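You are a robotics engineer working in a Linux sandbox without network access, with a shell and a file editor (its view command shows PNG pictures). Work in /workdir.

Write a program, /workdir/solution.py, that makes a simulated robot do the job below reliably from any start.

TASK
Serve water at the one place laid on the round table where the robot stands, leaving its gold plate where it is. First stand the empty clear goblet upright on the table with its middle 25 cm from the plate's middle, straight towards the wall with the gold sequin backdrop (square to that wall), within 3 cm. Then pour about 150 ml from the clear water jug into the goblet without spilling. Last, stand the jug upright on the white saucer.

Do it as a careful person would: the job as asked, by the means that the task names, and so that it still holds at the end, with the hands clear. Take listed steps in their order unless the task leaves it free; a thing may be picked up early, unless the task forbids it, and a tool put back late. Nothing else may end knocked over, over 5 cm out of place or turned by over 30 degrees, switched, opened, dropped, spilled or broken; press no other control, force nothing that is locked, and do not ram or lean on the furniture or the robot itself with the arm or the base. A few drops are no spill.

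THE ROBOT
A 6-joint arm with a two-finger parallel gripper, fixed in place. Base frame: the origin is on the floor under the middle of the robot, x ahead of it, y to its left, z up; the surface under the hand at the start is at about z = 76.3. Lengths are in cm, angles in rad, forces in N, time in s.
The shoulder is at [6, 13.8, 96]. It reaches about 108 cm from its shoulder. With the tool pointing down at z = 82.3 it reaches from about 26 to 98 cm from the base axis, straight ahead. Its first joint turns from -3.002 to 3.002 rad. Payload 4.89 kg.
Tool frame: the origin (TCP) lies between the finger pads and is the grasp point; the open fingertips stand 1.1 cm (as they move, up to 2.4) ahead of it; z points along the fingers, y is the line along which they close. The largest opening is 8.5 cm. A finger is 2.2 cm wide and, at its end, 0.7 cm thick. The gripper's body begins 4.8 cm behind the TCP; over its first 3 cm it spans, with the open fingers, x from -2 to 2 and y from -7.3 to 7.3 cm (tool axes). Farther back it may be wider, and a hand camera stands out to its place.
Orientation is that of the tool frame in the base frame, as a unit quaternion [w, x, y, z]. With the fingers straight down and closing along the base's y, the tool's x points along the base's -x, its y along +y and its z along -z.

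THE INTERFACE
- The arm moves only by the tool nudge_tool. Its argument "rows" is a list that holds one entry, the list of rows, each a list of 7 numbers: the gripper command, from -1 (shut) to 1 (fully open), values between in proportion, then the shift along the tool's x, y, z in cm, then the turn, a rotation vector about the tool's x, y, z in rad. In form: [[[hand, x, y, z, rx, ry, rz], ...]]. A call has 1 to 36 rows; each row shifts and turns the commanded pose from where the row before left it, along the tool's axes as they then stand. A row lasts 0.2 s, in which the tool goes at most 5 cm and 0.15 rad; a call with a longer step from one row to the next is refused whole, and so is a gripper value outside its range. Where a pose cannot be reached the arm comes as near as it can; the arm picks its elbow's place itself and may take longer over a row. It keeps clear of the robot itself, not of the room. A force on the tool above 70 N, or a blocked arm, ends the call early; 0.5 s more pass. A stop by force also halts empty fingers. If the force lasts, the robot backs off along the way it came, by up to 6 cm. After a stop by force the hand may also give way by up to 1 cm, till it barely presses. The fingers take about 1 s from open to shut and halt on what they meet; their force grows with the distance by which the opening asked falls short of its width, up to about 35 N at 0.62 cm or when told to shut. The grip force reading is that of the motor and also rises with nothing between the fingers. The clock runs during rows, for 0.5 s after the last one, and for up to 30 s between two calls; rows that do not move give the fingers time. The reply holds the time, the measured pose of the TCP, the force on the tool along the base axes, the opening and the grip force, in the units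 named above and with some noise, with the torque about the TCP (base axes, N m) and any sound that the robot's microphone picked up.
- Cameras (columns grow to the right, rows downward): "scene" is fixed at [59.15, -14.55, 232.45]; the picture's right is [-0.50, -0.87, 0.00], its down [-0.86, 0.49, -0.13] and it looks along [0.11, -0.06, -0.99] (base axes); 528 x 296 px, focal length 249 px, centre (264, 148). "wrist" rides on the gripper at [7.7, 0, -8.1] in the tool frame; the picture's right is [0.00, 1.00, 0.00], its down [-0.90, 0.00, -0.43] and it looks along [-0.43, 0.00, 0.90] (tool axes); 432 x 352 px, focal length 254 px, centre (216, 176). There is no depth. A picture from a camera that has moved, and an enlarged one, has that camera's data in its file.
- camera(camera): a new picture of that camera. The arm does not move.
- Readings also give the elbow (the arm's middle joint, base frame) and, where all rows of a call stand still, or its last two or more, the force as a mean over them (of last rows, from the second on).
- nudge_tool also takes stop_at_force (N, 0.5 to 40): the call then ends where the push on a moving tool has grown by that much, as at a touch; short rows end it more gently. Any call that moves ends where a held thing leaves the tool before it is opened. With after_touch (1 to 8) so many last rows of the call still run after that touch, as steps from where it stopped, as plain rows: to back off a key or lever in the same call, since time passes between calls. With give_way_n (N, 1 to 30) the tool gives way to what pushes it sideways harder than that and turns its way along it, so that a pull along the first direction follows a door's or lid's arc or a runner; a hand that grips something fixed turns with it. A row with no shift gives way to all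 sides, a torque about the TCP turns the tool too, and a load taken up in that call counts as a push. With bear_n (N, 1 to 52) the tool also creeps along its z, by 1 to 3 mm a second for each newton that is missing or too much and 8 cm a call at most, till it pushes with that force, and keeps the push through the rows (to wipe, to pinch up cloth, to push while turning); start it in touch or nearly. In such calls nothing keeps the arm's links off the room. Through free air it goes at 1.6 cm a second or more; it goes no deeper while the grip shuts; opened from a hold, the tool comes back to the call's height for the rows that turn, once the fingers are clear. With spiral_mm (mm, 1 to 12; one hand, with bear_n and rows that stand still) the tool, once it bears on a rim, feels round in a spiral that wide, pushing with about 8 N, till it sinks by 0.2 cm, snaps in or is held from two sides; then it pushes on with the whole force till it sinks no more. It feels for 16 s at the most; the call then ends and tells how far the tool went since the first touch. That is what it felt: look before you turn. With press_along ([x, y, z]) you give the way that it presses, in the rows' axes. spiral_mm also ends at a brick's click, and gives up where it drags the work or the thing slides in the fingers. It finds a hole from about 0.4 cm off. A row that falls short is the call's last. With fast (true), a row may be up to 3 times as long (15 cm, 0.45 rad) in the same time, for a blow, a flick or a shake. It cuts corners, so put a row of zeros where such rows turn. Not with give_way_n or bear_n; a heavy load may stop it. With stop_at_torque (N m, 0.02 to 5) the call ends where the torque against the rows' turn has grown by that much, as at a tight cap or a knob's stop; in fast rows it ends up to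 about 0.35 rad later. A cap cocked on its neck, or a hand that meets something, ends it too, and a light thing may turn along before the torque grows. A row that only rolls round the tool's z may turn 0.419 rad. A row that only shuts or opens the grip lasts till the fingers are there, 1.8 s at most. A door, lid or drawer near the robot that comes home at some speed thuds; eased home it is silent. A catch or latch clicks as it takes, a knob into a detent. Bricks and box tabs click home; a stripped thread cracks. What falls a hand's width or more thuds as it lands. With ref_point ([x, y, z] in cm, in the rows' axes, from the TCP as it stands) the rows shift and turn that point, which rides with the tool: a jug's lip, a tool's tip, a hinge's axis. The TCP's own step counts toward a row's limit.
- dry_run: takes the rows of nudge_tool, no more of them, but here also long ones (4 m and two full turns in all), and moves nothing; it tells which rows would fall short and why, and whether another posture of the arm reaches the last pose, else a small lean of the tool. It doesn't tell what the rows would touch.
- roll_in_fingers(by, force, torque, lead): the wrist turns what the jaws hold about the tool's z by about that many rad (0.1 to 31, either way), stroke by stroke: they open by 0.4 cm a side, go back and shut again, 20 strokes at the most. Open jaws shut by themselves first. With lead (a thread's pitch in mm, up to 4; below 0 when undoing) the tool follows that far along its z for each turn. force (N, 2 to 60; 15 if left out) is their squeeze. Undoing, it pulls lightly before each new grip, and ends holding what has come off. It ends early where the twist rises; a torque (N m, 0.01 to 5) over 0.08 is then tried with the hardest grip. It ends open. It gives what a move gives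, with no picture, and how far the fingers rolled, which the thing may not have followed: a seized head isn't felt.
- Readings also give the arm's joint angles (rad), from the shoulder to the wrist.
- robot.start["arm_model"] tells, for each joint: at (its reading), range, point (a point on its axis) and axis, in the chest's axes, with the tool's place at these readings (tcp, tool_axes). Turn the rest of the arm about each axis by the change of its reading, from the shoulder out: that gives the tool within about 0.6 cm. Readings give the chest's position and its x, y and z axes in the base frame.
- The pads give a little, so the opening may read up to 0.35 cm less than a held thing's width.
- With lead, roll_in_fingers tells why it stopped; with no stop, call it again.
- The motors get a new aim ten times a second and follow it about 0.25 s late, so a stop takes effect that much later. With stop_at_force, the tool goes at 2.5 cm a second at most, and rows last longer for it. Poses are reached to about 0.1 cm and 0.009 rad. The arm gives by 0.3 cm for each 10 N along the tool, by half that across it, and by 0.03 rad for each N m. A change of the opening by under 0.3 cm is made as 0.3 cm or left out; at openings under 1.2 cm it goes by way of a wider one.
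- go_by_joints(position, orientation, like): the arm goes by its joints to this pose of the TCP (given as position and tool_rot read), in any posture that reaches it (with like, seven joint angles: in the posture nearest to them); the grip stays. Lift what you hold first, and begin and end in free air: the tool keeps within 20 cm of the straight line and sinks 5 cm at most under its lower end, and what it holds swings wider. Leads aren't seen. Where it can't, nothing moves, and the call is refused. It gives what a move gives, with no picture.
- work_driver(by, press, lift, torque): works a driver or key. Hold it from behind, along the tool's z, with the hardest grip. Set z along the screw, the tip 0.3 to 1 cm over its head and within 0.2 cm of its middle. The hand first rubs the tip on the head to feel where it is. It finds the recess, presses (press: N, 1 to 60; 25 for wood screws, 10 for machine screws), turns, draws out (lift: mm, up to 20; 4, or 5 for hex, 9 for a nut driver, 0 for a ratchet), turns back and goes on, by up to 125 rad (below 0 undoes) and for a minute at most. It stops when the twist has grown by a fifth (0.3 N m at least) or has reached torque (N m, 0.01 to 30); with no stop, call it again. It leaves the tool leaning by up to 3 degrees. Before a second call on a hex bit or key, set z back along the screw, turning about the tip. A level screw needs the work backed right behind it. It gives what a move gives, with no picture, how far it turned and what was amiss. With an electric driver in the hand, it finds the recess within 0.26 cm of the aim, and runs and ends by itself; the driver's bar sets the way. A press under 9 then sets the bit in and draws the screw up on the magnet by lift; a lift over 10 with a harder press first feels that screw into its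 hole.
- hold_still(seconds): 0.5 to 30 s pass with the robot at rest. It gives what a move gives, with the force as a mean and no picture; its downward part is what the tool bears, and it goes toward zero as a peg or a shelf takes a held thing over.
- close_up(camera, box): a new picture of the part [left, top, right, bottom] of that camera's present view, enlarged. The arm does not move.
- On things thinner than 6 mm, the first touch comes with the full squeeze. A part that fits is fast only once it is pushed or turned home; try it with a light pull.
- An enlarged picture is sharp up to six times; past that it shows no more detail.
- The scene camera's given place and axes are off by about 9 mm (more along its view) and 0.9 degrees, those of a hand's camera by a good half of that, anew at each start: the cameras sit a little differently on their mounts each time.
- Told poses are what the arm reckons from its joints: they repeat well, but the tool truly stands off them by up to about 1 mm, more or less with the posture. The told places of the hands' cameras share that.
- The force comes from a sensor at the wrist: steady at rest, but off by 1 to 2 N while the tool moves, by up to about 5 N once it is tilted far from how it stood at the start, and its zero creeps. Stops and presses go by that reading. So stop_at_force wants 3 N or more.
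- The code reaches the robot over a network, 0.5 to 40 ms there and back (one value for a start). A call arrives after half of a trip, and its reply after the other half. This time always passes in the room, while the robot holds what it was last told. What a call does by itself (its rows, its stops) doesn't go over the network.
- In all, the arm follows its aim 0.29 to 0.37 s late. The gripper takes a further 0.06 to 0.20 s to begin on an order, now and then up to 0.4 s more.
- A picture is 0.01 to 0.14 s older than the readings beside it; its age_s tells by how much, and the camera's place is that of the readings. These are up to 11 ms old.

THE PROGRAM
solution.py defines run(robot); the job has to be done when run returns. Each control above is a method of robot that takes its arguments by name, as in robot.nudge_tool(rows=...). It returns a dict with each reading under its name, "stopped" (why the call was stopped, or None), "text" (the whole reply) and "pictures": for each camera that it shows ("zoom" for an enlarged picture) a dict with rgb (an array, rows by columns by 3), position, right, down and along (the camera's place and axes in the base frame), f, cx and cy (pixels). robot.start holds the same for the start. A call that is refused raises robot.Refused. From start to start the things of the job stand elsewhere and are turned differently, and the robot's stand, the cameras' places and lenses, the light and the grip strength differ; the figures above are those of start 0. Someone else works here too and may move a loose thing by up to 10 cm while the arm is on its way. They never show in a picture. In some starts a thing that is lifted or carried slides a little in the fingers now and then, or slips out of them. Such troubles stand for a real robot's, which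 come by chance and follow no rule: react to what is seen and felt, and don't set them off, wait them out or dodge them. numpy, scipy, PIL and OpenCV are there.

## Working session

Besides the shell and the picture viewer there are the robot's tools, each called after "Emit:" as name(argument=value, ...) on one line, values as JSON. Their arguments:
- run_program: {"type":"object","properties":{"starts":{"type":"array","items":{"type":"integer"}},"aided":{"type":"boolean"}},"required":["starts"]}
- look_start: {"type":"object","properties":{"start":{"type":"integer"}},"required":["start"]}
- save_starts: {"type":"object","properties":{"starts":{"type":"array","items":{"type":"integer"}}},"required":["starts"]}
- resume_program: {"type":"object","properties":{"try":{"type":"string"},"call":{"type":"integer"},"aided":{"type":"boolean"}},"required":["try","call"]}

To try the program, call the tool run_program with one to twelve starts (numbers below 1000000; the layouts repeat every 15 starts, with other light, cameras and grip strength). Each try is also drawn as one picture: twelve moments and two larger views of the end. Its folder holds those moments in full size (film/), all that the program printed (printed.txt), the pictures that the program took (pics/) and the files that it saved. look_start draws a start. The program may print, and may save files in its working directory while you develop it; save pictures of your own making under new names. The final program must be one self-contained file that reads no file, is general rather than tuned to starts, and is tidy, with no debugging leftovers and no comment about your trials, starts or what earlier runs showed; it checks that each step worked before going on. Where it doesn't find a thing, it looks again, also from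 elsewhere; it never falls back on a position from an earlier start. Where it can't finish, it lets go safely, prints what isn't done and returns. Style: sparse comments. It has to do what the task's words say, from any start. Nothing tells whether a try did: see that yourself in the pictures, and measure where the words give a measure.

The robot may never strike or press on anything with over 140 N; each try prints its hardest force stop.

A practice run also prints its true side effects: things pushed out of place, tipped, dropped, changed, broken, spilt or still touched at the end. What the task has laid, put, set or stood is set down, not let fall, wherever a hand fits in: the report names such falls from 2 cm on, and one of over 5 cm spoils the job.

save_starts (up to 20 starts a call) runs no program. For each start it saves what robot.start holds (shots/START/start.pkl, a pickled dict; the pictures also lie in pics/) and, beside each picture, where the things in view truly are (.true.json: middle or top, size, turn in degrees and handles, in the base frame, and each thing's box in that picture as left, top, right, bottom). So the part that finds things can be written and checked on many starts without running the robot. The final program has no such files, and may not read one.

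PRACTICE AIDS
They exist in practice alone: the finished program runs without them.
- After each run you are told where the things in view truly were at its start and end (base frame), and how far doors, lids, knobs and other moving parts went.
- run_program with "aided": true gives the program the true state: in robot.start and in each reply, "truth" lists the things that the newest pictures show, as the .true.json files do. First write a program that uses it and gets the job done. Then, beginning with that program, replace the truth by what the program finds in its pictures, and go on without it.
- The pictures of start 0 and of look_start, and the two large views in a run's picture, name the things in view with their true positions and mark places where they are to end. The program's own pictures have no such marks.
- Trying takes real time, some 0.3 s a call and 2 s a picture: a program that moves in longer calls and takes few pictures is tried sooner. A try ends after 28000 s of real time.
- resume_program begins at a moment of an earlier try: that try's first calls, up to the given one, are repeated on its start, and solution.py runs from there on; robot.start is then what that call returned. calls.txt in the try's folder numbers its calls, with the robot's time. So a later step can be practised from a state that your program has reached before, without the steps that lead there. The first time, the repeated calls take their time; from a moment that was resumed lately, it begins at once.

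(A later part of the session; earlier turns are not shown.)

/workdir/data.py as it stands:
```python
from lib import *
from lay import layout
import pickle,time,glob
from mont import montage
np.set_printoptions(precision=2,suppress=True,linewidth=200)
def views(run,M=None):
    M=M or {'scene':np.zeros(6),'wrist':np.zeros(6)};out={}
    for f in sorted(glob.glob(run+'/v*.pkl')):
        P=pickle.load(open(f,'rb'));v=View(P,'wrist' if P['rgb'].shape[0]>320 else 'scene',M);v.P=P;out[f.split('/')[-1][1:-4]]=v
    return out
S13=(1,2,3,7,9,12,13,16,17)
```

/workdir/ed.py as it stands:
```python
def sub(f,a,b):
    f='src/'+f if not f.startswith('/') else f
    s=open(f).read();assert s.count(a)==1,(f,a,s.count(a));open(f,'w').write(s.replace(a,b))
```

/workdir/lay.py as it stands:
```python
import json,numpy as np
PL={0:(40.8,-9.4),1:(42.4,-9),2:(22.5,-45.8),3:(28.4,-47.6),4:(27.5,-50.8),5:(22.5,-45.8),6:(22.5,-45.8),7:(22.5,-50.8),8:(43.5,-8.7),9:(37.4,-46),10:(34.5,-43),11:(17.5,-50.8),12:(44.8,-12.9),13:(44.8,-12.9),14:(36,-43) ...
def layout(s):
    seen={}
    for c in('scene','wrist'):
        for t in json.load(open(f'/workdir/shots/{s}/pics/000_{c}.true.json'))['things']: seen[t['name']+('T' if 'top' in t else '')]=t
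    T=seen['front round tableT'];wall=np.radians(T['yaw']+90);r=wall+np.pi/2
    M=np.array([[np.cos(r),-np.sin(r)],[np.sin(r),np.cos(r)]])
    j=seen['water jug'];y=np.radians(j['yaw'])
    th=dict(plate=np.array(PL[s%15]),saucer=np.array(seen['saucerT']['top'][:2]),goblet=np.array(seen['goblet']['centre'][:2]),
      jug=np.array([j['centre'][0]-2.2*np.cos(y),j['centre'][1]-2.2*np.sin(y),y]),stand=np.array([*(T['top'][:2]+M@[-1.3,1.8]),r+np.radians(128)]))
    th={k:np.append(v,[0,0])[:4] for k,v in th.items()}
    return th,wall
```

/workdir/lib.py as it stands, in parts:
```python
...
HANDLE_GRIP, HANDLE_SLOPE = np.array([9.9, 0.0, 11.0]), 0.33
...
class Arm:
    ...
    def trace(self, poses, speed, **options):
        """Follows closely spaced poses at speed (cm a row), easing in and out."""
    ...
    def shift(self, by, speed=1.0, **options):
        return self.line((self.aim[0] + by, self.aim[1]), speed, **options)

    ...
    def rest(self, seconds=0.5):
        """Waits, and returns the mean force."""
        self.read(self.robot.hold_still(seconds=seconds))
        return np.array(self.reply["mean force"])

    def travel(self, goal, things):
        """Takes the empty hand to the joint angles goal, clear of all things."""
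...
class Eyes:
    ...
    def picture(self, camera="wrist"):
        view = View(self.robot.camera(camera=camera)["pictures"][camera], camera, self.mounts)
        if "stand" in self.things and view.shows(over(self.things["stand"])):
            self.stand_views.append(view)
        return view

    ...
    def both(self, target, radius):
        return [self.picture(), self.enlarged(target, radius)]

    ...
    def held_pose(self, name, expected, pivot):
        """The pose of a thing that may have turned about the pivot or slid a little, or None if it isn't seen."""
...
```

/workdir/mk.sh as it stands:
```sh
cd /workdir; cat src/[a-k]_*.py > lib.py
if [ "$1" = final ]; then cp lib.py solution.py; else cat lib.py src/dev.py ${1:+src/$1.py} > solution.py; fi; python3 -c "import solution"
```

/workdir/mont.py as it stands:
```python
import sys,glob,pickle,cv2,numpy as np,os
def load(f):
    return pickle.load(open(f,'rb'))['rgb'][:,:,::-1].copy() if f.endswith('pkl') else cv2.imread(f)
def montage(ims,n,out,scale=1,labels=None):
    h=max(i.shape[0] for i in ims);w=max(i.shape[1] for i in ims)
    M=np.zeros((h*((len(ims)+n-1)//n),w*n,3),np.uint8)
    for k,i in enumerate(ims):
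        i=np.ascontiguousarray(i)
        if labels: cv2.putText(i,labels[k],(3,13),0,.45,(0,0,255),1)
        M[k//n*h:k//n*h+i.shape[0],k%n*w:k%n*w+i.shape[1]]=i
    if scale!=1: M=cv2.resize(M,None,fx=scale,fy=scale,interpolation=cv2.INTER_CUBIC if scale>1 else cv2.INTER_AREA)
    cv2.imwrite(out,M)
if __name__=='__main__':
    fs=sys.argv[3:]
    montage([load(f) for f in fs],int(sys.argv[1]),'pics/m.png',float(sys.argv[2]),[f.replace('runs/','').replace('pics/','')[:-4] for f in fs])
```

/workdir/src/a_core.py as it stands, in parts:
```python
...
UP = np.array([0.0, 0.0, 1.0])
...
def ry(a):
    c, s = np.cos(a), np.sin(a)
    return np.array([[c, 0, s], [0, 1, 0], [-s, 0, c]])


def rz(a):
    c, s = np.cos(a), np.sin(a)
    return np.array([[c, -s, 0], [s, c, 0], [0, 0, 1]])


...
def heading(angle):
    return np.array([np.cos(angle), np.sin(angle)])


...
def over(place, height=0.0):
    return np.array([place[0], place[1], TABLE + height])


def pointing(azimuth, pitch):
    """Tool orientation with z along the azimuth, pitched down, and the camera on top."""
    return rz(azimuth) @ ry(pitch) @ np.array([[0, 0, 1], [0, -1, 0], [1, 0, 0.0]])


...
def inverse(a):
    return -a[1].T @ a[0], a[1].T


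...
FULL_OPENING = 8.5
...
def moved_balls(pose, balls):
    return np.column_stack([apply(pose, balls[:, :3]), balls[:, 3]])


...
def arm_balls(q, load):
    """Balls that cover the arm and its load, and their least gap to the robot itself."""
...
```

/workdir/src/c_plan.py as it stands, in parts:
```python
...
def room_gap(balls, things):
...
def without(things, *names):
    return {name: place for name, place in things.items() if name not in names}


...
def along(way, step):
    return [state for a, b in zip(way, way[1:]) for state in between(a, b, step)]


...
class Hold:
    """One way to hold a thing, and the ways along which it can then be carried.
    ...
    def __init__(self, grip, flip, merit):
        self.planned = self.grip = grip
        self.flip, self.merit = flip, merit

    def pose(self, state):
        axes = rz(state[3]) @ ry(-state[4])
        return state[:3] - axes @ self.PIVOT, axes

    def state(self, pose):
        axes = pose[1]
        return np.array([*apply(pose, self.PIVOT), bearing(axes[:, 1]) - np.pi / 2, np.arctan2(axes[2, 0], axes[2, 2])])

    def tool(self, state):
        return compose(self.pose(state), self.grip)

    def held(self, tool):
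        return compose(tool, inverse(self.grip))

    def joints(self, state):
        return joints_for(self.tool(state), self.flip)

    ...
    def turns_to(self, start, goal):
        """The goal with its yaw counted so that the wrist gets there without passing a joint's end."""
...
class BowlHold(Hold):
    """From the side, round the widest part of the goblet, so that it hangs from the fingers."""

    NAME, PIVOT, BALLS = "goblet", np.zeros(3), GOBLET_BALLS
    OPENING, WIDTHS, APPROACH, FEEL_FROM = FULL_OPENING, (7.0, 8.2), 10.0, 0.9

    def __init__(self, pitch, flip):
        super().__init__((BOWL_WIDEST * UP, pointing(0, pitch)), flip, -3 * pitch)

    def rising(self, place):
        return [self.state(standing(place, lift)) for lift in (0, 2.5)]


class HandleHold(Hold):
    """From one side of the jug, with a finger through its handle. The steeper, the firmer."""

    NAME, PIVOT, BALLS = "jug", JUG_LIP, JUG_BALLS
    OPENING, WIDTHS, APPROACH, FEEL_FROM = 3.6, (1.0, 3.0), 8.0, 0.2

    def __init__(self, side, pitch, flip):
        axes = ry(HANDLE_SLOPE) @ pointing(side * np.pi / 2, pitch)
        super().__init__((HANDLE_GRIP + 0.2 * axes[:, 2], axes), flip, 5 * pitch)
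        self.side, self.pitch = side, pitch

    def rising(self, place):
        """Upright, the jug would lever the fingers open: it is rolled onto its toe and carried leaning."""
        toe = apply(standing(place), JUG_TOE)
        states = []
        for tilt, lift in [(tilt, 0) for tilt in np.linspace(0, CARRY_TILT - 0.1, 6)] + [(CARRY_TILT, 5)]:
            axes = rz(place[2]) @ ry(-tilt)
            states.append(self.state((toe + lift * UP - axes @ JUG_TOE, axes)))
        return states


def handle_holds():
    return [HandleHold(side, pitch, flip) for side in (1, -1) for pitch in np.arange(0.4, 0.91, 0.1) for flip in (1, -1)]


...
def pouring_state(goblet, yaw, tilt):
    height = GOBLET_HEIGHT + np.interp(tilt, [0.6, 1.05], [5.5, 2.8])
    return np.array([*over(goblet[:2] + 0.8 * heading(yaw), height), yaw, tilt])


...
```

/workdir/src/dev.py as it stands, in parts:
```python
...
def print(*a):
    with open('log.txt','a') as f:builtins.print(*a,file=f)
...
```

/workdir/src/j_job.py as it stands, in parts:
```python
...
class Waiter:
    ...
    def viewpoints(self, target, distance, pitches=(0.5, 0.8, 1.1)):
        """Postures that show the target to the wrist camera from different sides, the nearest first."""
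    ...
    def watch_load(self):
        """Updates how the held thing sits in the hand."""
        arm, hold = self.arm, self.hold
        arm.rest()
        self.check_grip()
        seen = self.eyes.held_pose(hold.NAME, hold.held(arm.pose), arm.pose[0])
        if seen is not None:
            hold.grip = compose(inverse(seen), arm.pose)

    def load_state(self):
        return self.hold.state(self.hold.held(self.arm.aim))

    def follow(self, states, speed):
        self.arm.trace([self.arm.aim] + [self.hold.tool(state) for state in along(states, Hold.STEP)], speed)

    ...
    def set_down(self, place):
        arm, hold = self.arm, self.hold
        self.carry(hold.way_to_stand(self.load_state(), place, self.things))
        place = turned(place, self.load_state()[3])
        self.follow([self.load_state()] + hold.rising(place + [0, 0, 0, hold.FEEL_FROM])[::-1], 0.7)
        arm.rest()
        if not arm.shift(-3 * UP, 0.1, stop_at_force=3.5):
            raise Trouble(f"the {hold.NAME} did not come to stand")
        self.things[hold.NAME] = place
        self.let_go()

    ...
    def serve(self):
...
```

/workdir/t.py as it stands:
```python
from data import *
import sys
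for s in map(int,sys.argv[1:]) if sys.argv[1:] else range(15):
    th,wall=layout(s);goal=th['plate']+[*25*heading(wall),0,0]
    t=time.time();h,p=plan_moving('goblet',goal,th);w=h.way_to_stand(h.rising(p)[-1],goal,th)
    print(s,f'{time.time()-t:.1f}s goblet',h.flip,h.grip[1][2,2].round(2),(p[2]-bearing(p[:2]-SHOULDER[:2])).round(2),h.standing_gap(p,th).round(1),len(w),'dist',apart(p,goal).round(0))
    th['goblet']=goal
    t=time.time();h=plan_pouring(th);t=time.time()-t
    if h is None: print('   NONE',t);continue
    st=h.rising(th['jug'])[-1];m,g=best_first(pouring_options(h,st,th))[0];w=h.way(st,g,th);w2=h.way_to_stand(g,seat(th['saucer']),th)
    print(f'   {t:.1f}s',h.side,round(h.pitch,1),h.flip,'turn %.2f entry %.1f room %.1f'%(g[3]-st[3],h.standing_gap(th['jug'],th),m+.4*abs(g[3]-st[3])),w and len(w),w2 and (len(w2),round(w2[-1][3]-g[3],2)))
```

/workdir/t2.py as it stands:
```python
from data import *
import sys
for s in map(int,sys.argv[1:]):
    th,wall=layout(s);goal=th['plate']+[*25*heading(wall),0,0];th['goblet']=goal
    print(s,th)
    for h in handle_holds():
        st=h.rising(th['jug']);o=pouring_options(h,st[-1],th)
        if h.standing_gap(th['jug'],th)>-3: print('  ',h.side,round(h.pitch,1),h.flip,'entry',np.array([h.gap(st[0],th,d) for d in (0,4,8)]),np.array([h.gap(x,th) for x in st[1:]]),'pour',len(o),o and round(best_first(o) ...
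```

```bash
cd /workdir && cat > t3.py <<'E'
from data import *
import sys
s=int(sys.argv[1])
th,wall=layout(s);goal=th['plate']+[*25*heading(wall),0,0];th['goblet']=goal
for pitch in (.4,.6,.9):
  h=HandleHold(-1,pitch,1);st=h.rising(th['jug'])[-1];print(pitch,st,h.joints(st))
  for yaw in np.arange(-3,3.2,.2):
    row=[]
    for tilt in np.linspace(.8,1.5,5):
        x=pouring_state(goal,yaw,tilt);q=h.joints(x)
        if q is None:row.append('     --    ');continue
        b,own=arm_balls(q,moved_balls(inverse(h.grip),h.BALLS));row.append('%5.1f/%5.1f'%(own,room_gap(b,without(th,'goblet','jug'))))
    if any('/' in r for r in row):print('  %.1f'%yaw,*row,h.turns_to(st,pouring_state(goal,yaw,.8)) is not None,q)
E
python3 t3.py 11
```

```text
0.4 [ 60.76 -77.05  96.61  -4.68   0.7 ] [-1.29  0.7   1.49  2.43  0.38  2.23]
  -1.4      --          --      -1.8/ -8.8  -2.1/ -6.0  -2.4/ -5.7 True [-1.31  1.14  0.68  2.89  2.82 -1.46]
  -1.2      --      -2.3/-10.5  -2.0/ -8.4  -1.6/ -6.2  -1.3/ -6.0 True [-1.3   1.06  0.86  3.16  2.64 -1.66]
  -1.0  -1.6/ -8.0  -1.2/ -8.6  -0.5/ -8.3   0.2/ -6.2   1.1/ -6.0 False [-1.31  0.96  1.06  3.35  2.45 -1.76]
  -0.8   0.0/ -6.2   0.8/ -7.1   1.9/ -7.1   3.0/ -5.8   4.2/ -5.7 False [-1.32  0.87  1.24  3.49  2.24 -1.82]
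  -0.6   2.5/ -4.4   3.4/ -5.5   4.7/ -4.4   6.2/ -3.7   6.5/ -5.4 False [-1.36  0.79  1.4   3.59  2.01 -1.87]
  -0.4   5.6/ -1.6   6.6/ -1.4   6.9/ -0.8   7.2/ -2.2   7.5/ -3.8 False [-1.4   0.72  1.54  3.67  1.76 -1.91]
  -0.2   7.2/  2.5   7.5/  2.4   7.7/  1.4   7.8/  0.0   7.8/ -1.3 False [-1.47  0.66  1.65  3.73  1.5  -1.95]
  0.0   7.8/  3.8   7.8/  3.5   7.8/  3.2   7.2/  2.6   5.6/  2.1 False [-1.55  0.61  1.73  3.76  1.23 -2.  ]
  0.2   7.8/  5.0   7.8/  4.7   6.3/  4.2   4.8/  3.6   3.4/  2.8 False [-1.63  0.59  1.78  3.75  0.95 -2.05]
  0.4   6.2/  5.9   5.0/  5.8   3.7/  5.2   2.5/  4.6   1.4/  3.6 False [-1.71  0.58  1.8   3.7   0.67 -2.14]
  0.6      --       2.4/  6.3   1.4/  6.2   0.5/  5.4  -0.2/  4.4 True [-1.78  0.57  1.8   3.55  0.41 -2.3 ]
  0.8      --          --          --      -1.0/  6.3      --     True None
  1.0  -0.4/  3.6  -0.3/  5.4  -0.3/  7.9      --          --     True None
  1.2  -0.7/  3.6  -0.7/  5.4  -1.5/  8.0  -2.5/  6.6  -2.9/  3.6 True [-1.9   0.54  1.3   0.71  0.36  1.62]
  1.4  -2.2/  3.6  -2.8/  5.4  -3.3/  8.0  -3.2/  6.0  -2.2/  3.0 True [-1.91  0.68  1.06  0.46  0.55  1.45]
  1.6  -4.1/  3.6  -4.0/  5.4  -3.4/  8.0  -2.0/  5.4   0.2/  2.3 True [-1.9   0.83  0.79  0.27  0.74  1.37]
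  1.8  -4.3/  3.6  -3.3/  5.4  -1.7/  8.0   0.7/  4.7   4.1/  1.5 True [-1.88  1.03  0.41  0.06  0.92  1.32]
  2.0  -2.4/  3.6  -0.7/  5.4   1.5/  7.4   4.9/  4.0      --     True None
  2.2   1.0/  3.6   3.1/  5.4      --          --          --     True None
0.6 [ 60.76 -77.05  96.61  -4.68   0.7 ] [-1.26  0.67  1.37  2.09  0.56  2.07]
  -1.8      --          --          --      -3.7/ -4.9      --     True None
  -1.6      --          --      -1.1/ -6.4  -0.8/ -4.3  -0.6/ -4.9 True [-1.34  1.06  0.78  2.76  2.77 -1.3 ]
  -1.4      --       1.0/-10.1   0.8/ -7.8   0.6/ -4.9   0.3/ -5.7 True [-1.34  1.    0.91  3.04  2.6  -1.52]
  -1.2   0.9/ -8.9   1.3/-10.3   1.7/ -7.7   2.1/ -6.2   2.6/ -6.0 False [-1.34  0.93  1.07  3.23  2.41 -1.65]
  -1.0   1.4/ -8.9   2.4/ -8.8   3.4/ -8.3   4.4/ -6.2   5.3/ -6.0 False [-1.36  0.85  1.22  3.37  2.21 -1.74]
  -0.8   2.9/ -6.4   4.3/ -7.1   5.6/ -7.1   6.4/ -5.8   6.6/ -5.7 False [-1.38  0.78  1.37  3.47  1.98 -1.81]
  -0.6   5.0/ -4.3   6.6/ -5.5   7.0/ -4.4   7.3/ -3.7   7.6/ -5.4 False [-1.43  0.71  1.49  3.55  1.75 -1.87]
  -0.4   7.0/ -1.6   7.4/ -1.4   7.7/ -0.8   7.8/ -2.2   7.7/ -3.8 False [-1.48  0.66  1.59  3.6   1.5  -1.92]
  -0.2   7.7/  2.5   7.8/  2.4   7.8/  1.4   7.2/  0.0   5.6/ -1.3 False [-1.55  0.62  1.67  3.62  1.24 -1.98]
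  0.0   7.8/  3.8   7.8/  3.5   6.7/  3.2   5.1/  2.6   3.7/  2.1 False [-1.62  0.59  1.71  3.61  0.98 -2.06]
  0.2   7.3/  5.0   5.9/  4.7   4.5/  4.2   3.2/  3.6   2.0/  2.8 False [-1.69  0.57  1.74  3.54  0.72 -2.17]
  0.4      --       3.6/  5.8   2.5/  5.2   1.4/  4.6   0.4/  3.1 True [-1.75  0.56  1.75  3.38  0.48 -2.35]
  0.6      --          --          --       0.0/  5.4  -0.9/  2.9 True [-1.8   0.49  1.76  2.93  0.28 -2.79]
  0.8   1.2/  3.6   0.8/  5.4   0.3/  7.1  -0.3/  5.6      --     True None
  1.0   1.0/  3.6   0.6/  5.4  -0.1/  7.9  -1.2/  5.4  -2.1/  2.2 True [-1.86  0.5   1.35  0.96  0.36  1.89]
  1.2   0.2/  3.6  -0.6/  5.4  -1.6/  8.0  -2.2/  5.1  -1.7/  1.8 True [-1.87  0.64  1.1   0.61  0.53  1.63]
  1.4  -1.4/  3.6  -2.2/  5.4  -2.5/  8.0  -1.8/  4.6   0.2/  1.3 True [-1.86  0.78  0.85  0.4   0.71  1.5 ]
  1.6  -3.1/  3.6  -3.0/  5.4  -2.0/  7.6   0.0/  4.2   3.3/  0.8 True [-1.85  0.94  0.54  0.2   0.89  1.42]
  1.8  -3.4/  3.6  -2.2/  5.4  -0.1/  7.1   3.0/  3.6      --     True None
  2.0  -2.1/  3.6   0.0/  5.4   3.0/  6.5      --          --     True None
  2.2   0.7/  3.6   3.4/  5.4      --          --          --     True None
  2.4   4.8/  3.8      --          --          --          --     True None
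0.9 [ 60.76 -77.05  96.61  -4.68   0.7 ] [-1.21  0.71  1.13  1.75  0.82  2.  ]
  -2.4      --          --          --          --      -2.3/ -4.1 True [-1.43  1.08  0.38  1.13  2.81  0.1 ]
  -2.2      --          --          --      -3.9/ -4.0  -4.9/ -3.9 True [-1.41  0.96  0.75  1.92  2.82 -0.47]
  -2.0      --          --      -2.2/ -4.9  -2.8/ -3.9  -2.7/ -2.9 True [-1.39  0.96  0.86  2.49  2.74 -0.96]
  -1.8      --      -0.1/ -6.4  -0.5/ -3.7  -0.7/ -4.1  -0.5/ -2.7 True [-1.39  0.94  0.95  2.82  2.6  -1.26]
  -1.6      --       1.8/ -6.4   1.6/ -4.8   1.5/ -3.4   1.6/ -4.9 True [-1.39  0.9   1.05  3.03  2.43 -1.45]
  -1.4   3.8/-10.1   3.8/ -8.7   3.8/ -6.3   3.8/ -4.4   3.8/ -5.7 False [-1.4   0.84  1.17  3.18  2.24 -1.57]
  -1.2   5.9/-10.1   6.0/ -9.4   6.1/ -7.7   6.2/ -6.2   6.3/ -6.0 False [-1.42  0.79  1.28  3.29  2.04 -1.67]
  -1.0   6.4/-10.1   6.6/ -9.3   6.9/ -8.4   7.1/ -6.2   7.3/ -6.0 False [-1.45  0.73  1.38  3.36  1.82 -1.75]
  -0.8   6.9/ -7.0   7.2/ -7.1   7.6/ -7.1   7.7/ -5.8   7.8/ -5.7 False [-1.49  0.69  1.47  3.41  1.59 -1.82]
  -0.6   7.5/ -4.5   7.7/ -5.5   7.8/ -4.3   7.8/ -3.7   6.3/ -5.4 False [-1.54  0.65  1.54  3.44  1.36 -1.9 ]
  -0.4   7.7/ -1.6   7.8/ -1.3   7.8/ -0.8   6.2/ -2.2   4.7/ -3.8 False [-1.59  0.62  1.58  3.43  1.12 -1.99]
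  -0.2   7.8/  2.1   7.8/  2.4   6.2/  1.4   4.6/  0.0   3.2/ -1.3 False [-1.64  0.6   1.62  3.38  0.88 -2.1 ]
  0.0   7.7/  3.8   6.1/  3.5   4.6/  3.2   3.1/  2.6   1.9/  0.1 False [-1.69  0.58  1.63  3.26  0.66 -2.26]
  0.2   5.8/  5.0   4.4/  4.7   3.1/  4.2   1.8/  3.2   0.7/  0.3 False [-1.74  0.55  1.64  3.    0.46 -2.53]
  0.6   2.9/  4.3   2.0/  6.3   1.1/  6.2   0.2/  4.0  -0.7/  0.6 True [-1.8   0.47  1.47  1.59  0.33  2.53]
  0.8   2.2/  3.6   1.4/  5.4   0.5/  7.1  -0.4/  4.2  -0.8/  0.7 True [-1.81  0.56  1.22  0.99  0.45  2.05]
  1.0   1.7/  3.6   0.7/  5.4  -0.2/  7.9  -0.6/  4.4   0.2/  0.8 True [-1.81  0.68  0.98  0.66  0.61  1.79]
  1.2   0.8/  3.6  -0.2/  5.4  -0.6/  7.8   0.1/  4.4   2.3/  0.9 True [-1.81  0.81  0.74  0.44  0.78  1.65]
  1.4  -0.4/  3.6  -0.9/  5.4  -0.4/  7.1   1.6/  4.2   5.3/  0.9 True [-1.79  0.97  0.44  0.23  0.95  1.55]
  1.6  -1.4/  3.6  -1.0/  5.4   0.6/  5.7   3.9/  2.4      --     True None
  1.8  -1.7/  3.6  -0.3/  5.4   2.5/  3.6   7.2/  1.2      --     True None
  2.0  -1.1/  3.6   1.3/  5.4   4.9/  1.9      --          --     True None
  2.2   0.5/  3.6   3.5/  3.6      --          --          --     True None
  2.4   2.9/  3.8   6.5/  2.1      --          --          --     True None
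  2.6   6.1/  3.8      --          --          --          --     True None
```

```bash
cd /workdir && python3 - <<'E'
from ed import sub
sub('c_plan.py','''    def __init__(self, side, pitch, flip):
        axes = ry(HANDLE_SLOPE) @ pointing(side * np.pi / 2, pitch)
''','''    def __init__(self, side, pitch, roll, flip):
        axes = ry(HANDLE_SLOPE) @ pointing(side * np.pi / 2, pitch) @ rz(roll)
''')
sub('c_plan.py','self.side, self.pitch = side, pitch','self.side, self.pitch = (side, round(roll)), pitch')
sub('c_plan.py','''    return [HandleHold(side, pitch, flip) for side in (1, -1) for pitch in np.arange(0.4, 0.91, 0.1) for flip in (1, -1)]''',
'''    return [HandleHold(*way) for way in product((1, -1), np.arange(0.4, 0.91, 0.1), (0, np.pi), (1, -1))]''')
sub('a_core.py','islice\n','islice, product\n')
E
sh mk.sh x3; python3 t.py | grep -v goblet; python3 t2.py 11 7 5
```

```text
   0.7s (1, 0) 0.6 1 turn -1.14 entry 0.7 room 3.0 4 (3, np.float64(0.65))
   0.6s (-1, 0) 0.9 1 turn -0.04 entry 6.5 room 3.0 2 (2, np.float64(-0.0))
   0.9s (1, 3) 0.9 1 turn -0.74 entry 5.2 room 2.7 3 (3, np.float64(-0.0))
   0.9s (1, 3) 0.9 1 turn 0.06 entry 3.7 room 3.0 3 (3, np.float64(-0.0))
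   0.7s (-1, 3) 0.8 1 turn 0.26 entry 7.9 room 3.0 2 (2, np.float64(-0.0))
   0.8s (-1, 3) 0.9 1 turn -0.44 entry 4.5 room 3.0 2 (2, np.float64(-0.0))
   0.7s (-1, 3) 0.9 1 turn 0.16 entry 7.9 room 3.0 2 (2, np.float64(-0.0))
   0.4s (-1, 3) 0.9 1 turn 0.66 entry 3.2 room 3.0 2 (2, np.float64(-0.0))
   0.6s (1, 0) 0.6 1 turn -1.04 entry 0.8 room 3.0 4 (3, np.float64(0.79))
   0.4s (1, 0) 0.6 1 turn -1.34 entry 0.8 room 3.0 4 (3, np.float64(0.92))
   0.4s (1, 0) 0.6 1 turn -1.54 entry 0.8 room 3.0 3 (3, np.float64(1.18))
   0.6s (-1, 3) 0.9 1 turn -1.34 entry 5.8 room 3.0 2 (2, np.float64(-0.0))
   1.0s (1, 3) 0.9 1 turn -2.54 entry 3.6 room 2.6 3 (3, np.float64(-0.0))
   0.5s (1, 3) 0.6 1 turn -1.64 entry 0.8 room 3.0 4 (3, np.float64(-0.0))
   0.4s (1, 0) 0.6 1 turn -1.44 entry 0.8 room 3.0 4 (3, np.float64(1.05))
11 {'plate': array([ 17.5, -50.8,   0. ,   0. ]), 'saucer': array([ 44.7, -45.9,   0. ,   0. ]), 'goblet': array([ 17.5, -75.8,   0. ,   0. ]), 'jug': array([ 60.08, -57.5 ,   1.61,   0.  ]), 'stand': array([  33.7 , -103.2 ,    8.52,    0.  ])}
   (-1, 0) 0.4 1 entry [4.9  5.83 5.83] [ 6.03  6.4   6.93  7.47  8.05 11.09] pour 0 []
   (-1, 3) 0.4 1 entry [2.34 3.82 5.29] [ 3.97  5.46  6.81  7.47  8.05 11.09] pour 7 2.6
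   (-1, 0) 0.5 1 entry [5.83 5.83 5.83] [ 6.03  6.4   6.93  7.47  8.05 10.57] pour 0 []
   (-1, 3) 0.5 1 entry [3.43 5.25 5.83] [ 5.1   6.4   6.93  7.47  8.05 10.57] pour 6 2.5
   (-1, 0) 0.6 1 entry [5.83 5.83 5.83] [6.03 6.4  6.93 7.47 8.05 8.9 ] pour 0 []
   (-1, 3) 0.6 1 entry [4.55 5.83 5.83] [6.03 6.4  6.93 7.47 8.05 8.9 ] pour 5 2.5
   (-1, 0) 0.7 1 entry [5.83 5.83 5.83] [6.03 6.4  6.93 7.47 8.05 7.6 ] pour 0 []
   (-1, 3) 0.7 1 entry [5.67 5.83 5.83] [6.03 6.4  6.93 7.47 8.05 7.6 ] pour 5 2.5
   (-1, 0) 0.8 1 entry [5.83 5.83 5.83] [6.03 6.4  6.93 7.47 8.05 6.75] pour 0 []
   (-1, 3) 0.8 1 entry [5.83 5.83 5.83] [6.03 6.4  6.93 7.47 8.05 6.75] pour 4 2.5
   (-1, 0) 0.9 1 entry [5.83 5.83 5.83] [6.03 6.4  6.93 7.47 8.05 6.38] pour 0 []
   (-1, 3) 0.9 1 entry [5.83 5.83 5.83] [6.03 6.4  6.93 7.47 8.05 6.38] pour 4 2.5
7 {'plate': array([ 22.5, -50.8,   0. ,   0. ]), 'saucer': array([ 72.1, -46. ,   0. ,   0. ]), 'goblet': array([ 22.5, -75.8,   0. ,   0. ]), 'jug': array([ 49.49, -51.81,  -0.42,   0.  ]), 'stand': array([  38.7 , -103.2 ,    8.52,    0.  ])}
   (-1, 0) 0.4 1 entry [-1.3  -0.35 -0.42] [-1.2  -1.16 -1.31 -1.35 -1.24 -1.01] pour 7 2.7
   (-1, 3) 0.4 1 entry [-1.3  -0.35 -0.42] [-1.2  -1.16 -1.31 -1.35 -1.24 -1.01] pour 9 2.7
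   (-1, 0) 0.5 1 entry [-2.17  4.35  4.35] [-2.06 -1.87 -1.57 -1.13 -0.56  5.49] pour 6 2.7
   (-1, 3) 0.5 1 entry [-2.17  4.35  4.35] [-2.06 -1.87 -1.57 -1.13 -0.56  5.49] pour 9 2.7
   (-1, 0) 0.6 1 entry [-2.15  4.35  4.35] [-1.73 -1.23 -0.62  3.23  2.73  5.49] pour 6 2.7
   (-1, 3) 0.6 1 entry [-2.15  4.35  4.35] [-1.73 -1.23 -0.62  3.23  2.73  5.49] pour 8 2.7
   (-1, 0) 0.7 1 entry [-0.99  4.35  4.35] [-0.42  3.9   3.66  3.23  2.73  5.49] pour 6 2.0
   (-1, 3) 0.7 1 entry [-0.99  4.35  4.35] [-0.42  3.9   3.66  3.23  2.73  5.49] pour 9 2.7
   (-1, 0) 0.8 1 entry [4.35 4.35 4.35] [4.13 3.9  3.66 3.23 2.73 5.49] pour 12 1.0
   (-1, 3) 0.8 1 entry [4.35 4.35 4.35] [4.13 3.9  3.66 3.23 2.73 5.49] pour 15 2.7
   (-1, 0) 0.9 1 entry [4.35 4.35 4.35] [4.13 3.9  3.66 3.23 2.73 5.49] pour 9 -0.8
   (-1, 3) 0.9 1 entry [4.35 4.35 4.35] [4.13 3.9  3.66 3.23 2.73 5.49] pour 16 2.7
5 {'plate': array([ 22.5, -45.8,   0. ,   0. ]), 'saucer': array([ 50.5, -34.1,   0. ,   0. ]), 'goblet': array([ 22.5, -70.8,   0. ,   0. ]), 'jug': array([ 69.23, -51.53,   1.82,   0.  ]), 'stand': array([ 38.7 , -98.2 ,   8.52,   0.  ])}
   (-1, 0) 0.4 1 entry [4.64 6.72 9.02] [ 7.57 10.42 12.21 11.17 10.44 10.18] pour 0 []
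   (-1, 3) 0.4 1 entry [4.34 5.25 6.71] [ 5.97  7.46  8.8   9.97 10.44 10.18] pour 8 2.5
   (-1, 0) 0.5 1 entry [7.   8.96 9.69] [10.12 12.29 13.23 12.96 12.5   8.42] pour 0 []
   (-1, 3) 0.5 1 entry [5.11 6.25 8.02] [ 7.1   8.61  9.96 11.11 12.05  8.42] pour 8 2.5
   (-1, 0) 0.6 1 entry [ 7.9   9.33 10.34] [10.17 12.27 13.23 13.91 12.45  7.08] pour 1 1.9
   (-1, 3) 0.6 1 entry [5.81 7.38 9.44] [ 7.92  9.79 11.13 12.27 12.45  7.08] pour 9 2.7
   (-1, 0) 0.7 1 entry [ 7.89  9.65 10.97] [10.16 12.26 13.23 13.91 11.37  6.27] pour 2 1.4
   (-1, 3) 0.7 1 entry [ 6.62  8.57 10.91] [ 8.81 10.95 12.32 13.45 11.37  6.27] pour 10 2.6
   (-1, 0) 0.8 1 entry [ 7.87  9.97 11.37] [10.14 12.24 13.23 13.91 10.76  5.65] pour 3 0.7
   (-1, 3) 0.8 1 entry [ 7.52  9.81 11.37] [ 9.75 11.94 13.23 13.91 10.76  5.65] pour 10 2.6
   (-1, 0) 0.9 1 entry [ 7.86 10.28 11.37] [10.13 12.23 13.23 13.91  9.97  4.53] pour 10 0.8
   (-1, 3) 0.9 1 entry [ 7.86 10.28 11.37] [10.13 12.23 13.23 13.91  9.97  4.53] pour 17 2.8
```

```bash
cd /workdir && python3 - <<'E'
import json
for s in range(20):
    for t in json.load(open(f'shots/{s}/pics/000_scene.true.json'))['things']:
        if t['name']=='water jug':print(s,t if s==0 else {k:v for k,v in t.items() if k not in('box','centre','size','handles','name','yaw','tilt')})
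E
ls old | head -40; grep -l "ml" runs/*/printed.txt runs/*/log.txt | head -20
```

```text
0 {'name': 'water jug', 'centre': [78.1, -0.3, 86.8], 'size': [17.5, 11.9, 21.0], 'yaw': -45.0, 'tilt': 0, 'foot_top_z': [76.3, 97.3], 'handles': [[83.8, -6.0, 89.6]], 'box': [212, 150, 236, 180]}
1 {'foot_top_z': [76.3, 97.3]}
2 {'foot_top_z': [76.3, 97.3]}
3 {'foot_top_z': [76.3, 97.3]}
4 {'foot_top_z': [76.3, 97.3]}
5 {'foot_top_z': [76.3, 97.3]}
6 {'foot_top_z': [76.3, 97.3]}
7 {'foot_top_z': [76.3, 97.3]}
8 {'foot_top_z': [76.3, 97.3]}
9 {'foot_top_z': [76.3, 97.3]}
10 {'foot_top_z': [76.3, 97.3]}
11 {'foot_top_z': [76.3, 97.3]}
12 {'foot_top_z': [76.3, 97.3]}
13 {'foot_top_z': [76.3, 97.3]}
14 {'foot_top_z': [76.3, 97.3]}
15 {'foot_top_z': [76.3, 97.3]}
16 {'foot_top_z': [76.3, 97.3]}
17 {'foot_top_z': [76.3, 97.3]}
18 {'foot_top_z': [76.3, 97.3]}
19 {'foot_top_z': [76.3, 97.3]}
base.py
e1.py
e2.py
e3.py
e4.py
e5.py
e6.py
e7.py
```

```bash
cd /workdir && ls runs | head -40 | tr '\n' ' '; for r in runs/00[3-9]* runs/01[0-2]*; do echo $r $(wc -l < $r/printed.txt) $(wc -l < $r/calls.txt); done; cat old/e5.py | head -60
```

```text
002_start1 003_start0 004_start10 005_start10 006_start10 007_start5 008_start5 009_start5 010_start5 011_start5 012_start5 013_start1 013_start11 013_start12 013_start13 013_start16 013_start17 013_start2 013_start3 013_start7 013_start9 014_start11 015_start0 015_start1 015_start10 015_start11 015_start2 015_start3 015_start4 015_start5 015_start6 015_start7 015_start8 015_start9 016_start2 016_start3 016_start6 017_start10 017_start4 018_start10 runs/003_start0 38 24
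runs/004_start10 14 9
runs/005_start10 22 46
runs/006_start10 35 49
runs/007_start5 49 89
runs/008_start5 50 86
runs/009_start5 12 3
runs/010_start5 26 36
runs/011_start5 42 58
runs/012_start5 92 105
def grasp(t,u,z,slope,pitch,deep,side):
    J=np.array(t['centre']);yaw=np.radians(t['yaw']);h=rz(yaw)[:,0]
    R=rot(slope*rz(yaw)[:,1])@toolR(yaw+side*np.pi/2,pitch)
    H=J+(u-2.2)*h;H[2]=76.3+z
    return H+deep*R[:,2],R
CASES=((10.26,13.3,0.05,.8,0),(9.9,11,.22,.8,0),(9.9,11,.22,1.0,-.3),(9.9,11,.22,.5,0),(9.9,11,.22,.8,1.2))
def run(robot):
    a=Arm(robot)
    t=truth(robot.start,'water jug')
    first=True
    for c in CASES:
        print('=====',c)
        H,R=grasp(t,*c,-1)
        a.grip=-.05
        if first: a.joints(ik(H-8*R[:,2]+[0,0,15],R,1));first=False
        a.line(H-7*R[:,2],R);a.line(H,R,step=2);weigh(a);a.show()
        a.hand(-1,3);weigh(a);a.pic('w');tr(a,'water jug')
        a.line(H+[0,0,5],R,step=.4);weigh(a);a.pic('w');tr(a,'water jug')
        weigh(a,4)
        a.line(H,R,step=.4);weigh(a);a.hand(-.05);a.line(a.p-7*R[:,2],R);t=tr(a,'water jug')
```

```bash
cd /workdir && cat runs/012_start5/printed.txt | cut -c1-150 | tail -70; ls runs/012_start5; tail -5 runs/012_start5/calls.txt | cut -c1-200
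```

```text
  mv t 74.1 p [  9.08 -55.66 103.28] err [ 0.03 -0.03  0.02] [-0.26 -0.17 -0.13] F [-0.1, -1.9, -13.3] T [0.22, 0.12, -0.25] w 1.49 31.1  
  tilt t 75.6 p [  9.08 -55.66 103.29] err [ 0.03 -0.03  0.03] [-0.26 -0.17 -0.13] F [-0.02, -1.81, -13.46] T [0.21, 0.12, -0.24] w 1.49 30.8  
tilt 60 t 77.2 p [  9.08 -55.66 103.29] err [ 0.03 -0.03  0.03] [-0.26 -0.17 -0.13] F [-0.01, -1.8, -13.44] T [0.22, 0.15, -0.25] w 1.49 30.6  
   TRUE water jug {'centre': [11.1, -57.6, 96.3], 'yaw': 143.0, 'tilt': 61, 'foot_top_z': [83.3, 109.4], 'handles': [[9.8, -57.0, 104.7]]}
   pred [ 11.22 -58.14  96.17] 135.99438419840482
  mv t 78.7 p [  9.34 -55.91 103.87] err [ 0.04 -0.05  0.06] [-0.14 -0.15 -0.22] F [-0.5, -2.4, -13.5] T [0.2, 0.1, -0.32] w 1.49 30.8  
  tilt t 80.2 p [  9.34 -55.9  103.86] err [ 0.04 -0.04  0.05] [-0.14 -0.15 -0.22] F [-0.52, -2.24, -13.7] T [0.19, 0.13, -0.29] w 1.49 30.6  
tilt 62 t 81.8 p [  9.34 -55.9  103.86] err [ 0.04 -0.04  0.05] [-0.14 -0.15 -0.22] F [-0.51, -2.21, -13.72] T [0.2, 0.1, -0.28] w 1.49 30.7  
   TRUE water jug {'centre': [11.2, -57.7, 96.8], 'yaw': 143.0, 'tilt': 63, 'foot_top_z': [83.9, 109.7], 'handles': [[10.1, -57.3, 105.2]]}
   pred [ 11.3  -58.19  96.63] 135.99438419840482
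  mv t 83.3 p [  9.62 -56.13 104.38] err [ 0.07 -0.02  0.01] [-0.46 -0.17 -0.06] F [-0.2, -2.0, -13.4] T [0.18, 0.06, -0.28] w 1.49 31.0  
  tilt t 84.8 p [  9.64 -56.17 104.4 ] err [ 0.09 -0.06  0.03] [-0.21 -0.01 -0.22] F [-0.15, -2.22, -13.44] T [0.21, 0.09, -0.34] w 1.49 30.9  
tilt 64 t 86.3 p [  9.64 -56.17 104.4 ] err [ 0.09 -0.06  0.03] [-0.21 -0.01 -0.22] F [-0.13, -2.26, -13.59] T [0.19, 0.09, -0.31] w 1.49 30.9  
   TRUE water jug {'centre': [11.3, -57.8, 97.2], 'yaw': 143.0, 'tilt': 65, 'foot_top_z': [84.6, 109.9], 'handles': [[10.4, -57.6, 105.7]]}
   pred [ 11.4  -58.3   97.07] 135.99438419840482
  mv t 87.8 p [  9.94 -56.41 104.91] err [ 0.12 -0.04 -0.  ] [-0.15 -0.2  -0.15] F [-0.4, -1.3, -13.6] T [0.11, 0.04, -0.18] w 1.49 30.9  
  tilt t 89.4 p [  9.95 -56.41 104.92] err [ 0.13 -0.04  0.01] [-0.2  -0.11 -0.12] F [-0.39, -1.36, -13.53] T [0.11, 0.03, -0.19] w 1.49 31.1  
tilt 66 t 90.9 p [  9.95 -56.41 104.91] err [ 0.13 -0.04 -0.  ] [-0.2  -0.11 -0.12] F [-0.38, -1.35, -13.52] T [0.11, 0.03, -0.2] w 1.49 30.5  
   TRUE water jug {'centre': [11.4, -57.9, 97.7], 'yaw': 144.0, 'tilt': 67, 'foot_top_z': [85.2, 110.2], 'handles': [[10.7, -57.8, 106.2]]}
   pred [ 11.54 -58.35  97.49] 135.99438419840482
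  mv t 92.2 p [ 10.1  -56.5  105.19] err [0.14 0.01 0.01] [-0.22 -0.18 -0.17] F [-0.3, -2.1, -14.0] T [0.13, 0.12, -0.29] w 1.49 30.9  
  tilt t 93.8 p [ 10.1  -56.51 105.19] err [ 0.14 -0.    0.01] [-0.22 -0.18 -0.17] F [-0.17, -1.94, -13.91] T [0.12, 0.12, -0.28] w 1.49 30.8  
tilt 67 t 95.3 p [ 10.1  -56.51 105.19] err [ 0.14 -0.    0.01] [-0.22 -0.18 -0.17] F [-0.13, -1.92, -13.9] T [0.11, 0.14, -0.27] w 1.49 31.4  
  mv t 96.5 p [ 10.23 -56.68 105.5 ] err [ 0.12 -0.04  0.05] [-0.35 -0.36 -0.22] F [0.0, -1.6, -12.8] T [0.06, -0.06, -0.24] w 1.49 31.1  
  tilt t 98.1 p [ 10.22 -56.68 105.49] err [ 0.11 -0.04  0.04] [-0.35 -0.36 -0.22] F [-0.02, -1.59, -12.92] T [0.07, -0.01, -0.25] w 1.49 31.4  
tilt 68 t 99.6 p [ 10.22 -56.68 105.49] err [ 0.11 -0.04  0.04] [-0.35 -0.36 -0.22] F [0.01, -1.57, -12.97] T [0.08, -0.06, -0.25] w 1.49 31.5  
   TRUE water jug {'centre': [11.6, -58.0, 98.2], 'yaw': 145.0, 'tilt': 68, 'foot_top_z': [85.9, 110.5], 'handles': [[11.0, -58.1, 106.7]]}
   pred [ 11.65 -58.46  98.  ] 135.99438419840482
  mv t 100.9 p [ 10.4  -56.87 105.75] err [ 0.15 -0.08  0.04] [ 0.03  0.01 -0.21] F [-0.1, -2.5, -13.0] T [0.13, -0.05, -0.32] w 1.49 30.9  
  tilt t 102.5 p [ 10.39 -56.87 105.75] err [ 0.14 -0.08  0.04] [ 0.03  0.01 -0.21] F [0.01, -2.22, -13.16] T [0.11, -0.01, -0.32] w 1.49 30.7  
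tilt 69 t 104.0 p [ 10.39 -56.87 105.75] err [ 0.14 -0.08  0.04] [ 0.03  0.01 -0.21] F [0.02, -2.27, -13.17] T [0.13, -0.04, -0.33] w 1.49 31.4  
  mv t 105.3 p [ 10.59 -56.96 106.02] err [ 0.19 -0.03  0.06] [-0.13 -0.22 -0.32] F [-0.4, -1.9, -13.4] T [0.07, -0.03, -0.27] w 1.49 31.1  
  tilt t 106.8 p [ 10.58 -56.95 106.02] err [ 0.18 -0.02  0.06] [-0.13 -0.25 -0.13] F [-0.51, -1.95, -13.62] T [0.06, -0.03, -0.25] w 1.49 30.6  
tilt 70 t 108.3 p [ 10.58 -56.95 106.02] err [ 0.18 -0.02  0.06] [-0.13 -0.25 -0.13] F [-0.54, -1.93, -13.65] T [0.06, 0.01, -0.25] w 1.49 30.6  
   TRUE water jug {'centre': [11.7, -58.1, 98.7], 'yaw': 146.0, 'tilt': 70, 'foot_top_z': [86.6, 110.7], 'handles': [[11.4, -58.4, 107.2]]}
   pred [ 11.81 -58.52  98.44] 135.99438419840482
  mv t 109.7 p [ 10.66 -57.14 106.26] err [ 0.11 -0.06  0.04] [-0.18  0.11 -0.23] F [-0.1, -2.0, -13.7] T [0.05, 0.02, -0.31] w 1.49 31.5  
  tilt t 111.2 p [ 10.66 -57.14 106.27] err [ 0.11 -0.06  0.05] [-0.18  0.11 -0.23] F [-0.34, -1.94, -13.71] T [0.02, 0.02, -0.27] w 1.49 31.3  
tilt 71 t 112.7 p [ 10.66 -57.14 106.27] err [ 0.11 -0.06  0.05] [-0.18  0.11 -0.23] F [-0.38, -1.95, -13.61] T [0.03, -0.03, -0.29] w 1.49 30.6  
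  mv t 114.0 p [ 10.83 -57.3  106.52] err [ 0.12 -0.07  0.05] [-0.42 -0.25 -0.2 ] F [-0.4, -2.0, -13.1] T [0.07, -0.05, -0.27] w 1.49 30.6  
  tilt t 115.5 p [ 10.83 -57.29 106.53] err [ 0.12 -0.06  0.06] [-0.42 -0.25 -0.2 ] F [-0.41, -2.08, -13.0] T [0.07, -0.06, -0.28] w 1.49 30.9  
tilt 72 t 117.0 p [ 10.83 -57.29 106.53] err [ 0.12 -0.06  0.06] [-0.42 -0.25 -0.2 ] F [-0.39, -2.07, -12.91] T [0.06, -0.04, -0.28] w 1.49 30.9  
   TRUE water jug {'centre': [11.8, -58.3, 99.1], 'yaw': 146.0, 'tilt': 72, 'foot_top_z': [87.3, 111.0], 'handles': [[11.7, -58.8, 107.7]]}
   pred [ 11.87 -58.71  98.89] 135.99438419840482
  mv t 118.3 p [ 11.02 -57.39 106.81] err [ 0.15 -0.01  0.1 ] [-0.09 -0.07 -0.22] F [-0.3, -1.9, -12.6] T [0.04, -0.09, -0.26] w 1.49 30.4  
  tilt t 119.9 p [ 11.02 -57.39 106.82] err [ 0.15 -0.01  0.11] [-0.09 -0.07 -0.22] F [-0.21, -2.06, -12.64] T [0.04, -0.08, -0.28] w 1.49 31.0  
tilt 73 t 121.4 p [ 11.03 -57.39 106.82] err [ 0.16 -0.01  0.11] [-0.09 -0.07 -0.22] F [-0.2, -2.04, -12.53] T [0.06, -0.08, -0.28] w 1.49 30.7  
  mv t 122.7 p [ 11.2  -57.59 107.03] err [ 0.17 -0.05  0.07] [-0.    0.02 -0.16] F [-0.5, -2.1, -11.9] T [0.01, -0.18, -0.28] w 1.49 31.1  
  tilt t 124.2 p [ 11.21 -57.58 107.03] err [ 0.18 -0.04  0.07] [-0.    0.02 -0.16] F [-0.36, -2.24, -11.78] T [0.02, -0.21, -0.3] w 1.49 30.3  
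tilt 74 t 125.8 p [ 11.21 -57.58 107.03] err [ 0.18 -0.04  0.07] [-0.    0.02 -0.16] F [-0.35, -2.22, -11.71] T [0.03, -0.2, -0.31] w 1.49 31.1  
   TRUE water jug {'centre': [12.0, -58.3, 99.6], 'yaw': 148.0, 'tilt': 75, 'foot_top_z': [88.0, 111.1], 'handles': [[12.1, -59.1, 108.1]]}
   pred [ 12.02 -58.76  99.33] 135.99438419840482
  mv t 127.1 p [ 11.35 -57.79 107.34] err [ 0.15 -0.09  0.15] [ 0.11 -0.07 -0.3 ] F [-0.3, -2.2, -12.4] T [0.0, -0.09, -0.29] w 1.49 30.3  
  tilt t 128.6 p [ 11.35 -57.77 107.33] err [ 0.15 -0.07  0.14] [ 0.11 -0.07 -0.3 ] F [-0.48, -1.94, -12.26] T [0.0, -0.11, -0.27] w 1.49 30.5  
tilt 75 t 130.1 p [ 11.35 -57.77 107.33] err [ 0.15 -0.07  0.14] [ 0.11 -0.07 -0.3 ] F [-0.47, -1.94, -12.13] T [0.0, -0.08, -0.29] w 1.49 31.0  
  mv t 131.4 p [ 11.57 -57.95 107.55] err [ 0.2  -0.09  0.12] [-0.18 -0.09 -0.18] F [-0.7, -2.1, -11.8] T [0.01, -0.15, -0.31] w 1.49 30.8  
  tilt t 132.9 p [ 11.56 -57.95 107.56] err [ 0.19 -0.09  0.13] [-0.18 -0.09 -0.18] F [-0.56, -1.94, -11.76] T [0.0, -0.15, -0.29] w 1.49 30.9  
tilt 76 t 134.5 p [ 11.56 -57.95 107.56] err [ 0.19 -0.09  0.13] [-0.18 -0.09 -0.18] F [-0.56, -1.95, -11.69] T [0.0, -0.15, -0.29] w 1.49 31.1  
   TRUE water jug {'centre': [12.1, -58.5, 100.1], 'yaw': 149.0, 'tilt': 76, 'foot_top_z': [88.8, 111.4], 'handles': [[12.5, -59.5, 108.6]]}
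   pred [ 12.19 -58.97  99.82] 135.99438419840482
  mv t 135.8 p [ 11.71 -58.13 107.81] err [ 0.17 -0.1   0.15] [-0.04 -0.12 -0.26] F [-0.6, -1.4, -11.8] T [-0.06, -0.12, -0.21] w 1.49 30.7  
  tilt t 137.3 p [ 11.7  -58.12 107.81] err [ 0.16 -0.09  0.15] [-0.04 -0.12 -0.26] F [-0.44, -1.7, -11.64] T [-0.04, -0.13, -0.26] w 1.49 30.8  
tilt 77 t 138.9 p [ 11.7  -58.12 107.81] err [ 0.16 -0.09  0.15] [-0.04 -0.12 -0.26] F [-0.42, -1.67, -11.53] T [-0.04, -0.1, -0.25] w 1.49 30.9  
  mv t 140.1 p [ 11.95 -58.24 108.02] err [ 0.24 -0.04  0.14] [-0.09 -0.28 -0.18] F [0.2, -1.8, -10.9] T [-0.04, -0.18, -0.26] w 1.49 30.9  
  tilt t 141.7 p [ 11.94 -58.25 108.02] err [ 0.23 -0.05  0.14] [-0.09 -0.28 -0.18] F [0.19, -1.83, -10.71] T [-0.04, -0.19, -0.23] w 1.49 31.1  
tilt 78 t 143.2 p [ 11.94 -58.25 108.02] err [ 0.23 -0.05  0.14] [-0.09 -0.28 -0.18] F [0.21, -1.83, -10.6] T [-0.05, -0.18, -0.24] w 1.49 30.6  
   TRUE water jug {'centre': [12.3, -58.6, 100.5], 'yaw': 152.0, 'tilt': 78, 'foot_top_z': [89.5, 111.6], 'handles': [[12.8, -59.8, 109.0]]}
   pred [ 12.4  -59.07 100.24] 135.99438419840482
back t 149.0 p [  8.01 -54.48 100.57] err [ 0.24 -0.09  0.15] [0.12 0.37 0.01] F [-0.44, -1.49, -11.0] T [0.43, 0.21, -0.16] w 1.49 30.6  
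   TRUE goblet {'centre': [21.3, -67.9, 83.7], 'yaw': 166.0, 'tilt': 0, 'foot_top_z': [76.3, 91.1]}
calls.txt
film
film.png
pics
printed.txt
solution.py
v000_plate.pkl
v001_pre.pkl
v002_shut.pkl
v003_g.pkl
v004_there.pkl
v005_g.pkl
v006_pre.pkl
v007_shut.pkl
v008_lift.pkl
v009_j.pkl
v010_j.pkl
v011_w.pkl
v012_j.pkl
v013_j.pkl
v014_j.pkl
v015_j.pkl
v016_j.pkl
v017_j.pkl
v018_j.pkl
v019_j.pkl
v020_j.pkl
v021_j.pkl
v022_w.pkl
v023_j.pkl
101 143.2 s close_up
102 143.3 s camera
103 147.9 s nudge_tool
104 149.0 s hold_still
105 149.0 s close_up
```

```bash
cd /workdir && python3 - <<'E'
from ed import sub
sub('j_job.py','''        seen = self.eyes.held_pose(hold.NAME, hold.held(arm.pose), arm.pose[0])
''','''        seen = self.eyes.held_pose("jug", hold.held(arm.pose), arm.pose[0]) if hold.NAME == "jug" else None
''')
sub('c_plan.py','OPENING, WIDTHS, APPROACH, FEEL_FROM = FULL_OPENING, (7.0, 8.2), 10.0, 0.9','OPENING, WIDTHS, APPROACH = FULL_OPENING, (7.0, 8.2), 10.0')
sub('c_plan.py','OPENING, WIDTHS, APPROACH, FEEL_FROM = 3.6, (1.0, 3.0), 8.0, 0.2','OPENING, WIDTHS, APPROACH = 3.6, (1.0, 3.0), 8.0')
sub('j_job.py','''        self.follow([self.load_state()] + hold.rising(place + [0, 0, 0, hold.FEEL_FROM])[::-1], 0.7)
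        arm.rest()
        if not arm.shift(-3 * UP, 0.1, stop_at_force=3.5):''','''        if hold.NAME == "jug":
            self.follow([self.load_state()] + hold.rising(place + [0, 0, 0, 0.2])[::-1], 0.7)
            arm.rest()
        if not arm.shift(-4 * UP, 0.12, stop_at_force=3.5):''')
E
cat > src/x3.py <<'E'
def pour(w):
    a=w.arm;s=w.load_state();yaw=s[3];L=[]
    def go(t,speed=1.):
        a.trace([a.aim]+[w.hold.tool(x) for x in along([w.load_state(),pouring_state(w.things['goblet'],yaw,t)],Hold.STEP)],speed);rec(0,a.reply['wrist_force'])
    def rec(k,f):
        L.append([k,a.reply['time'],w.hold.state(w.hold.held(a.pose))[4],w.load_state()[4],*f,*a.reply['ft_torque'],a.width])
    def wait(n,d=.5):
        for _ in range(n):rec(1,a.rest(d))
        A=np.array(L[-n:]);return np.polyfit(A[:,1],A[:,6],1)[0]*102
    go(1.0);w.watch_load();t=1.0
    try:
        while t<1.5:
            t+=.0175;go(t)
            if wait(3)>3.5 and wait(3)>2.5:break
        print('flow at',np.degrees(t));w.eyes.both(over(w.things['goblet'],15),12)
        go(t+.012);wait(12);go(t+.035);wait(6);w.eyes.both(over(w.things['goblet'],15),12);go(t-.12,2);wait(3);go(.8);w.watch_load()
    finally:np.save('pour.npy',L)
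Waiter.pour=pour
def run(robot):
    import traceback
    try:
        w=Waiter(robot);w.serve()
        for p in ((.15,.25),(.5,)):
            for q in islice(w.viewpoints(over(w.things['goblet'],10),20,p),1):
                w.arm.travel(q,w.things);TAG.append('level');w.eyes.picture()
    except Exception:print(traceback.format_exc()[-400:]);builtins.print('FAILED')
E
sh mk.sh x3
```

```text
(no output)
```

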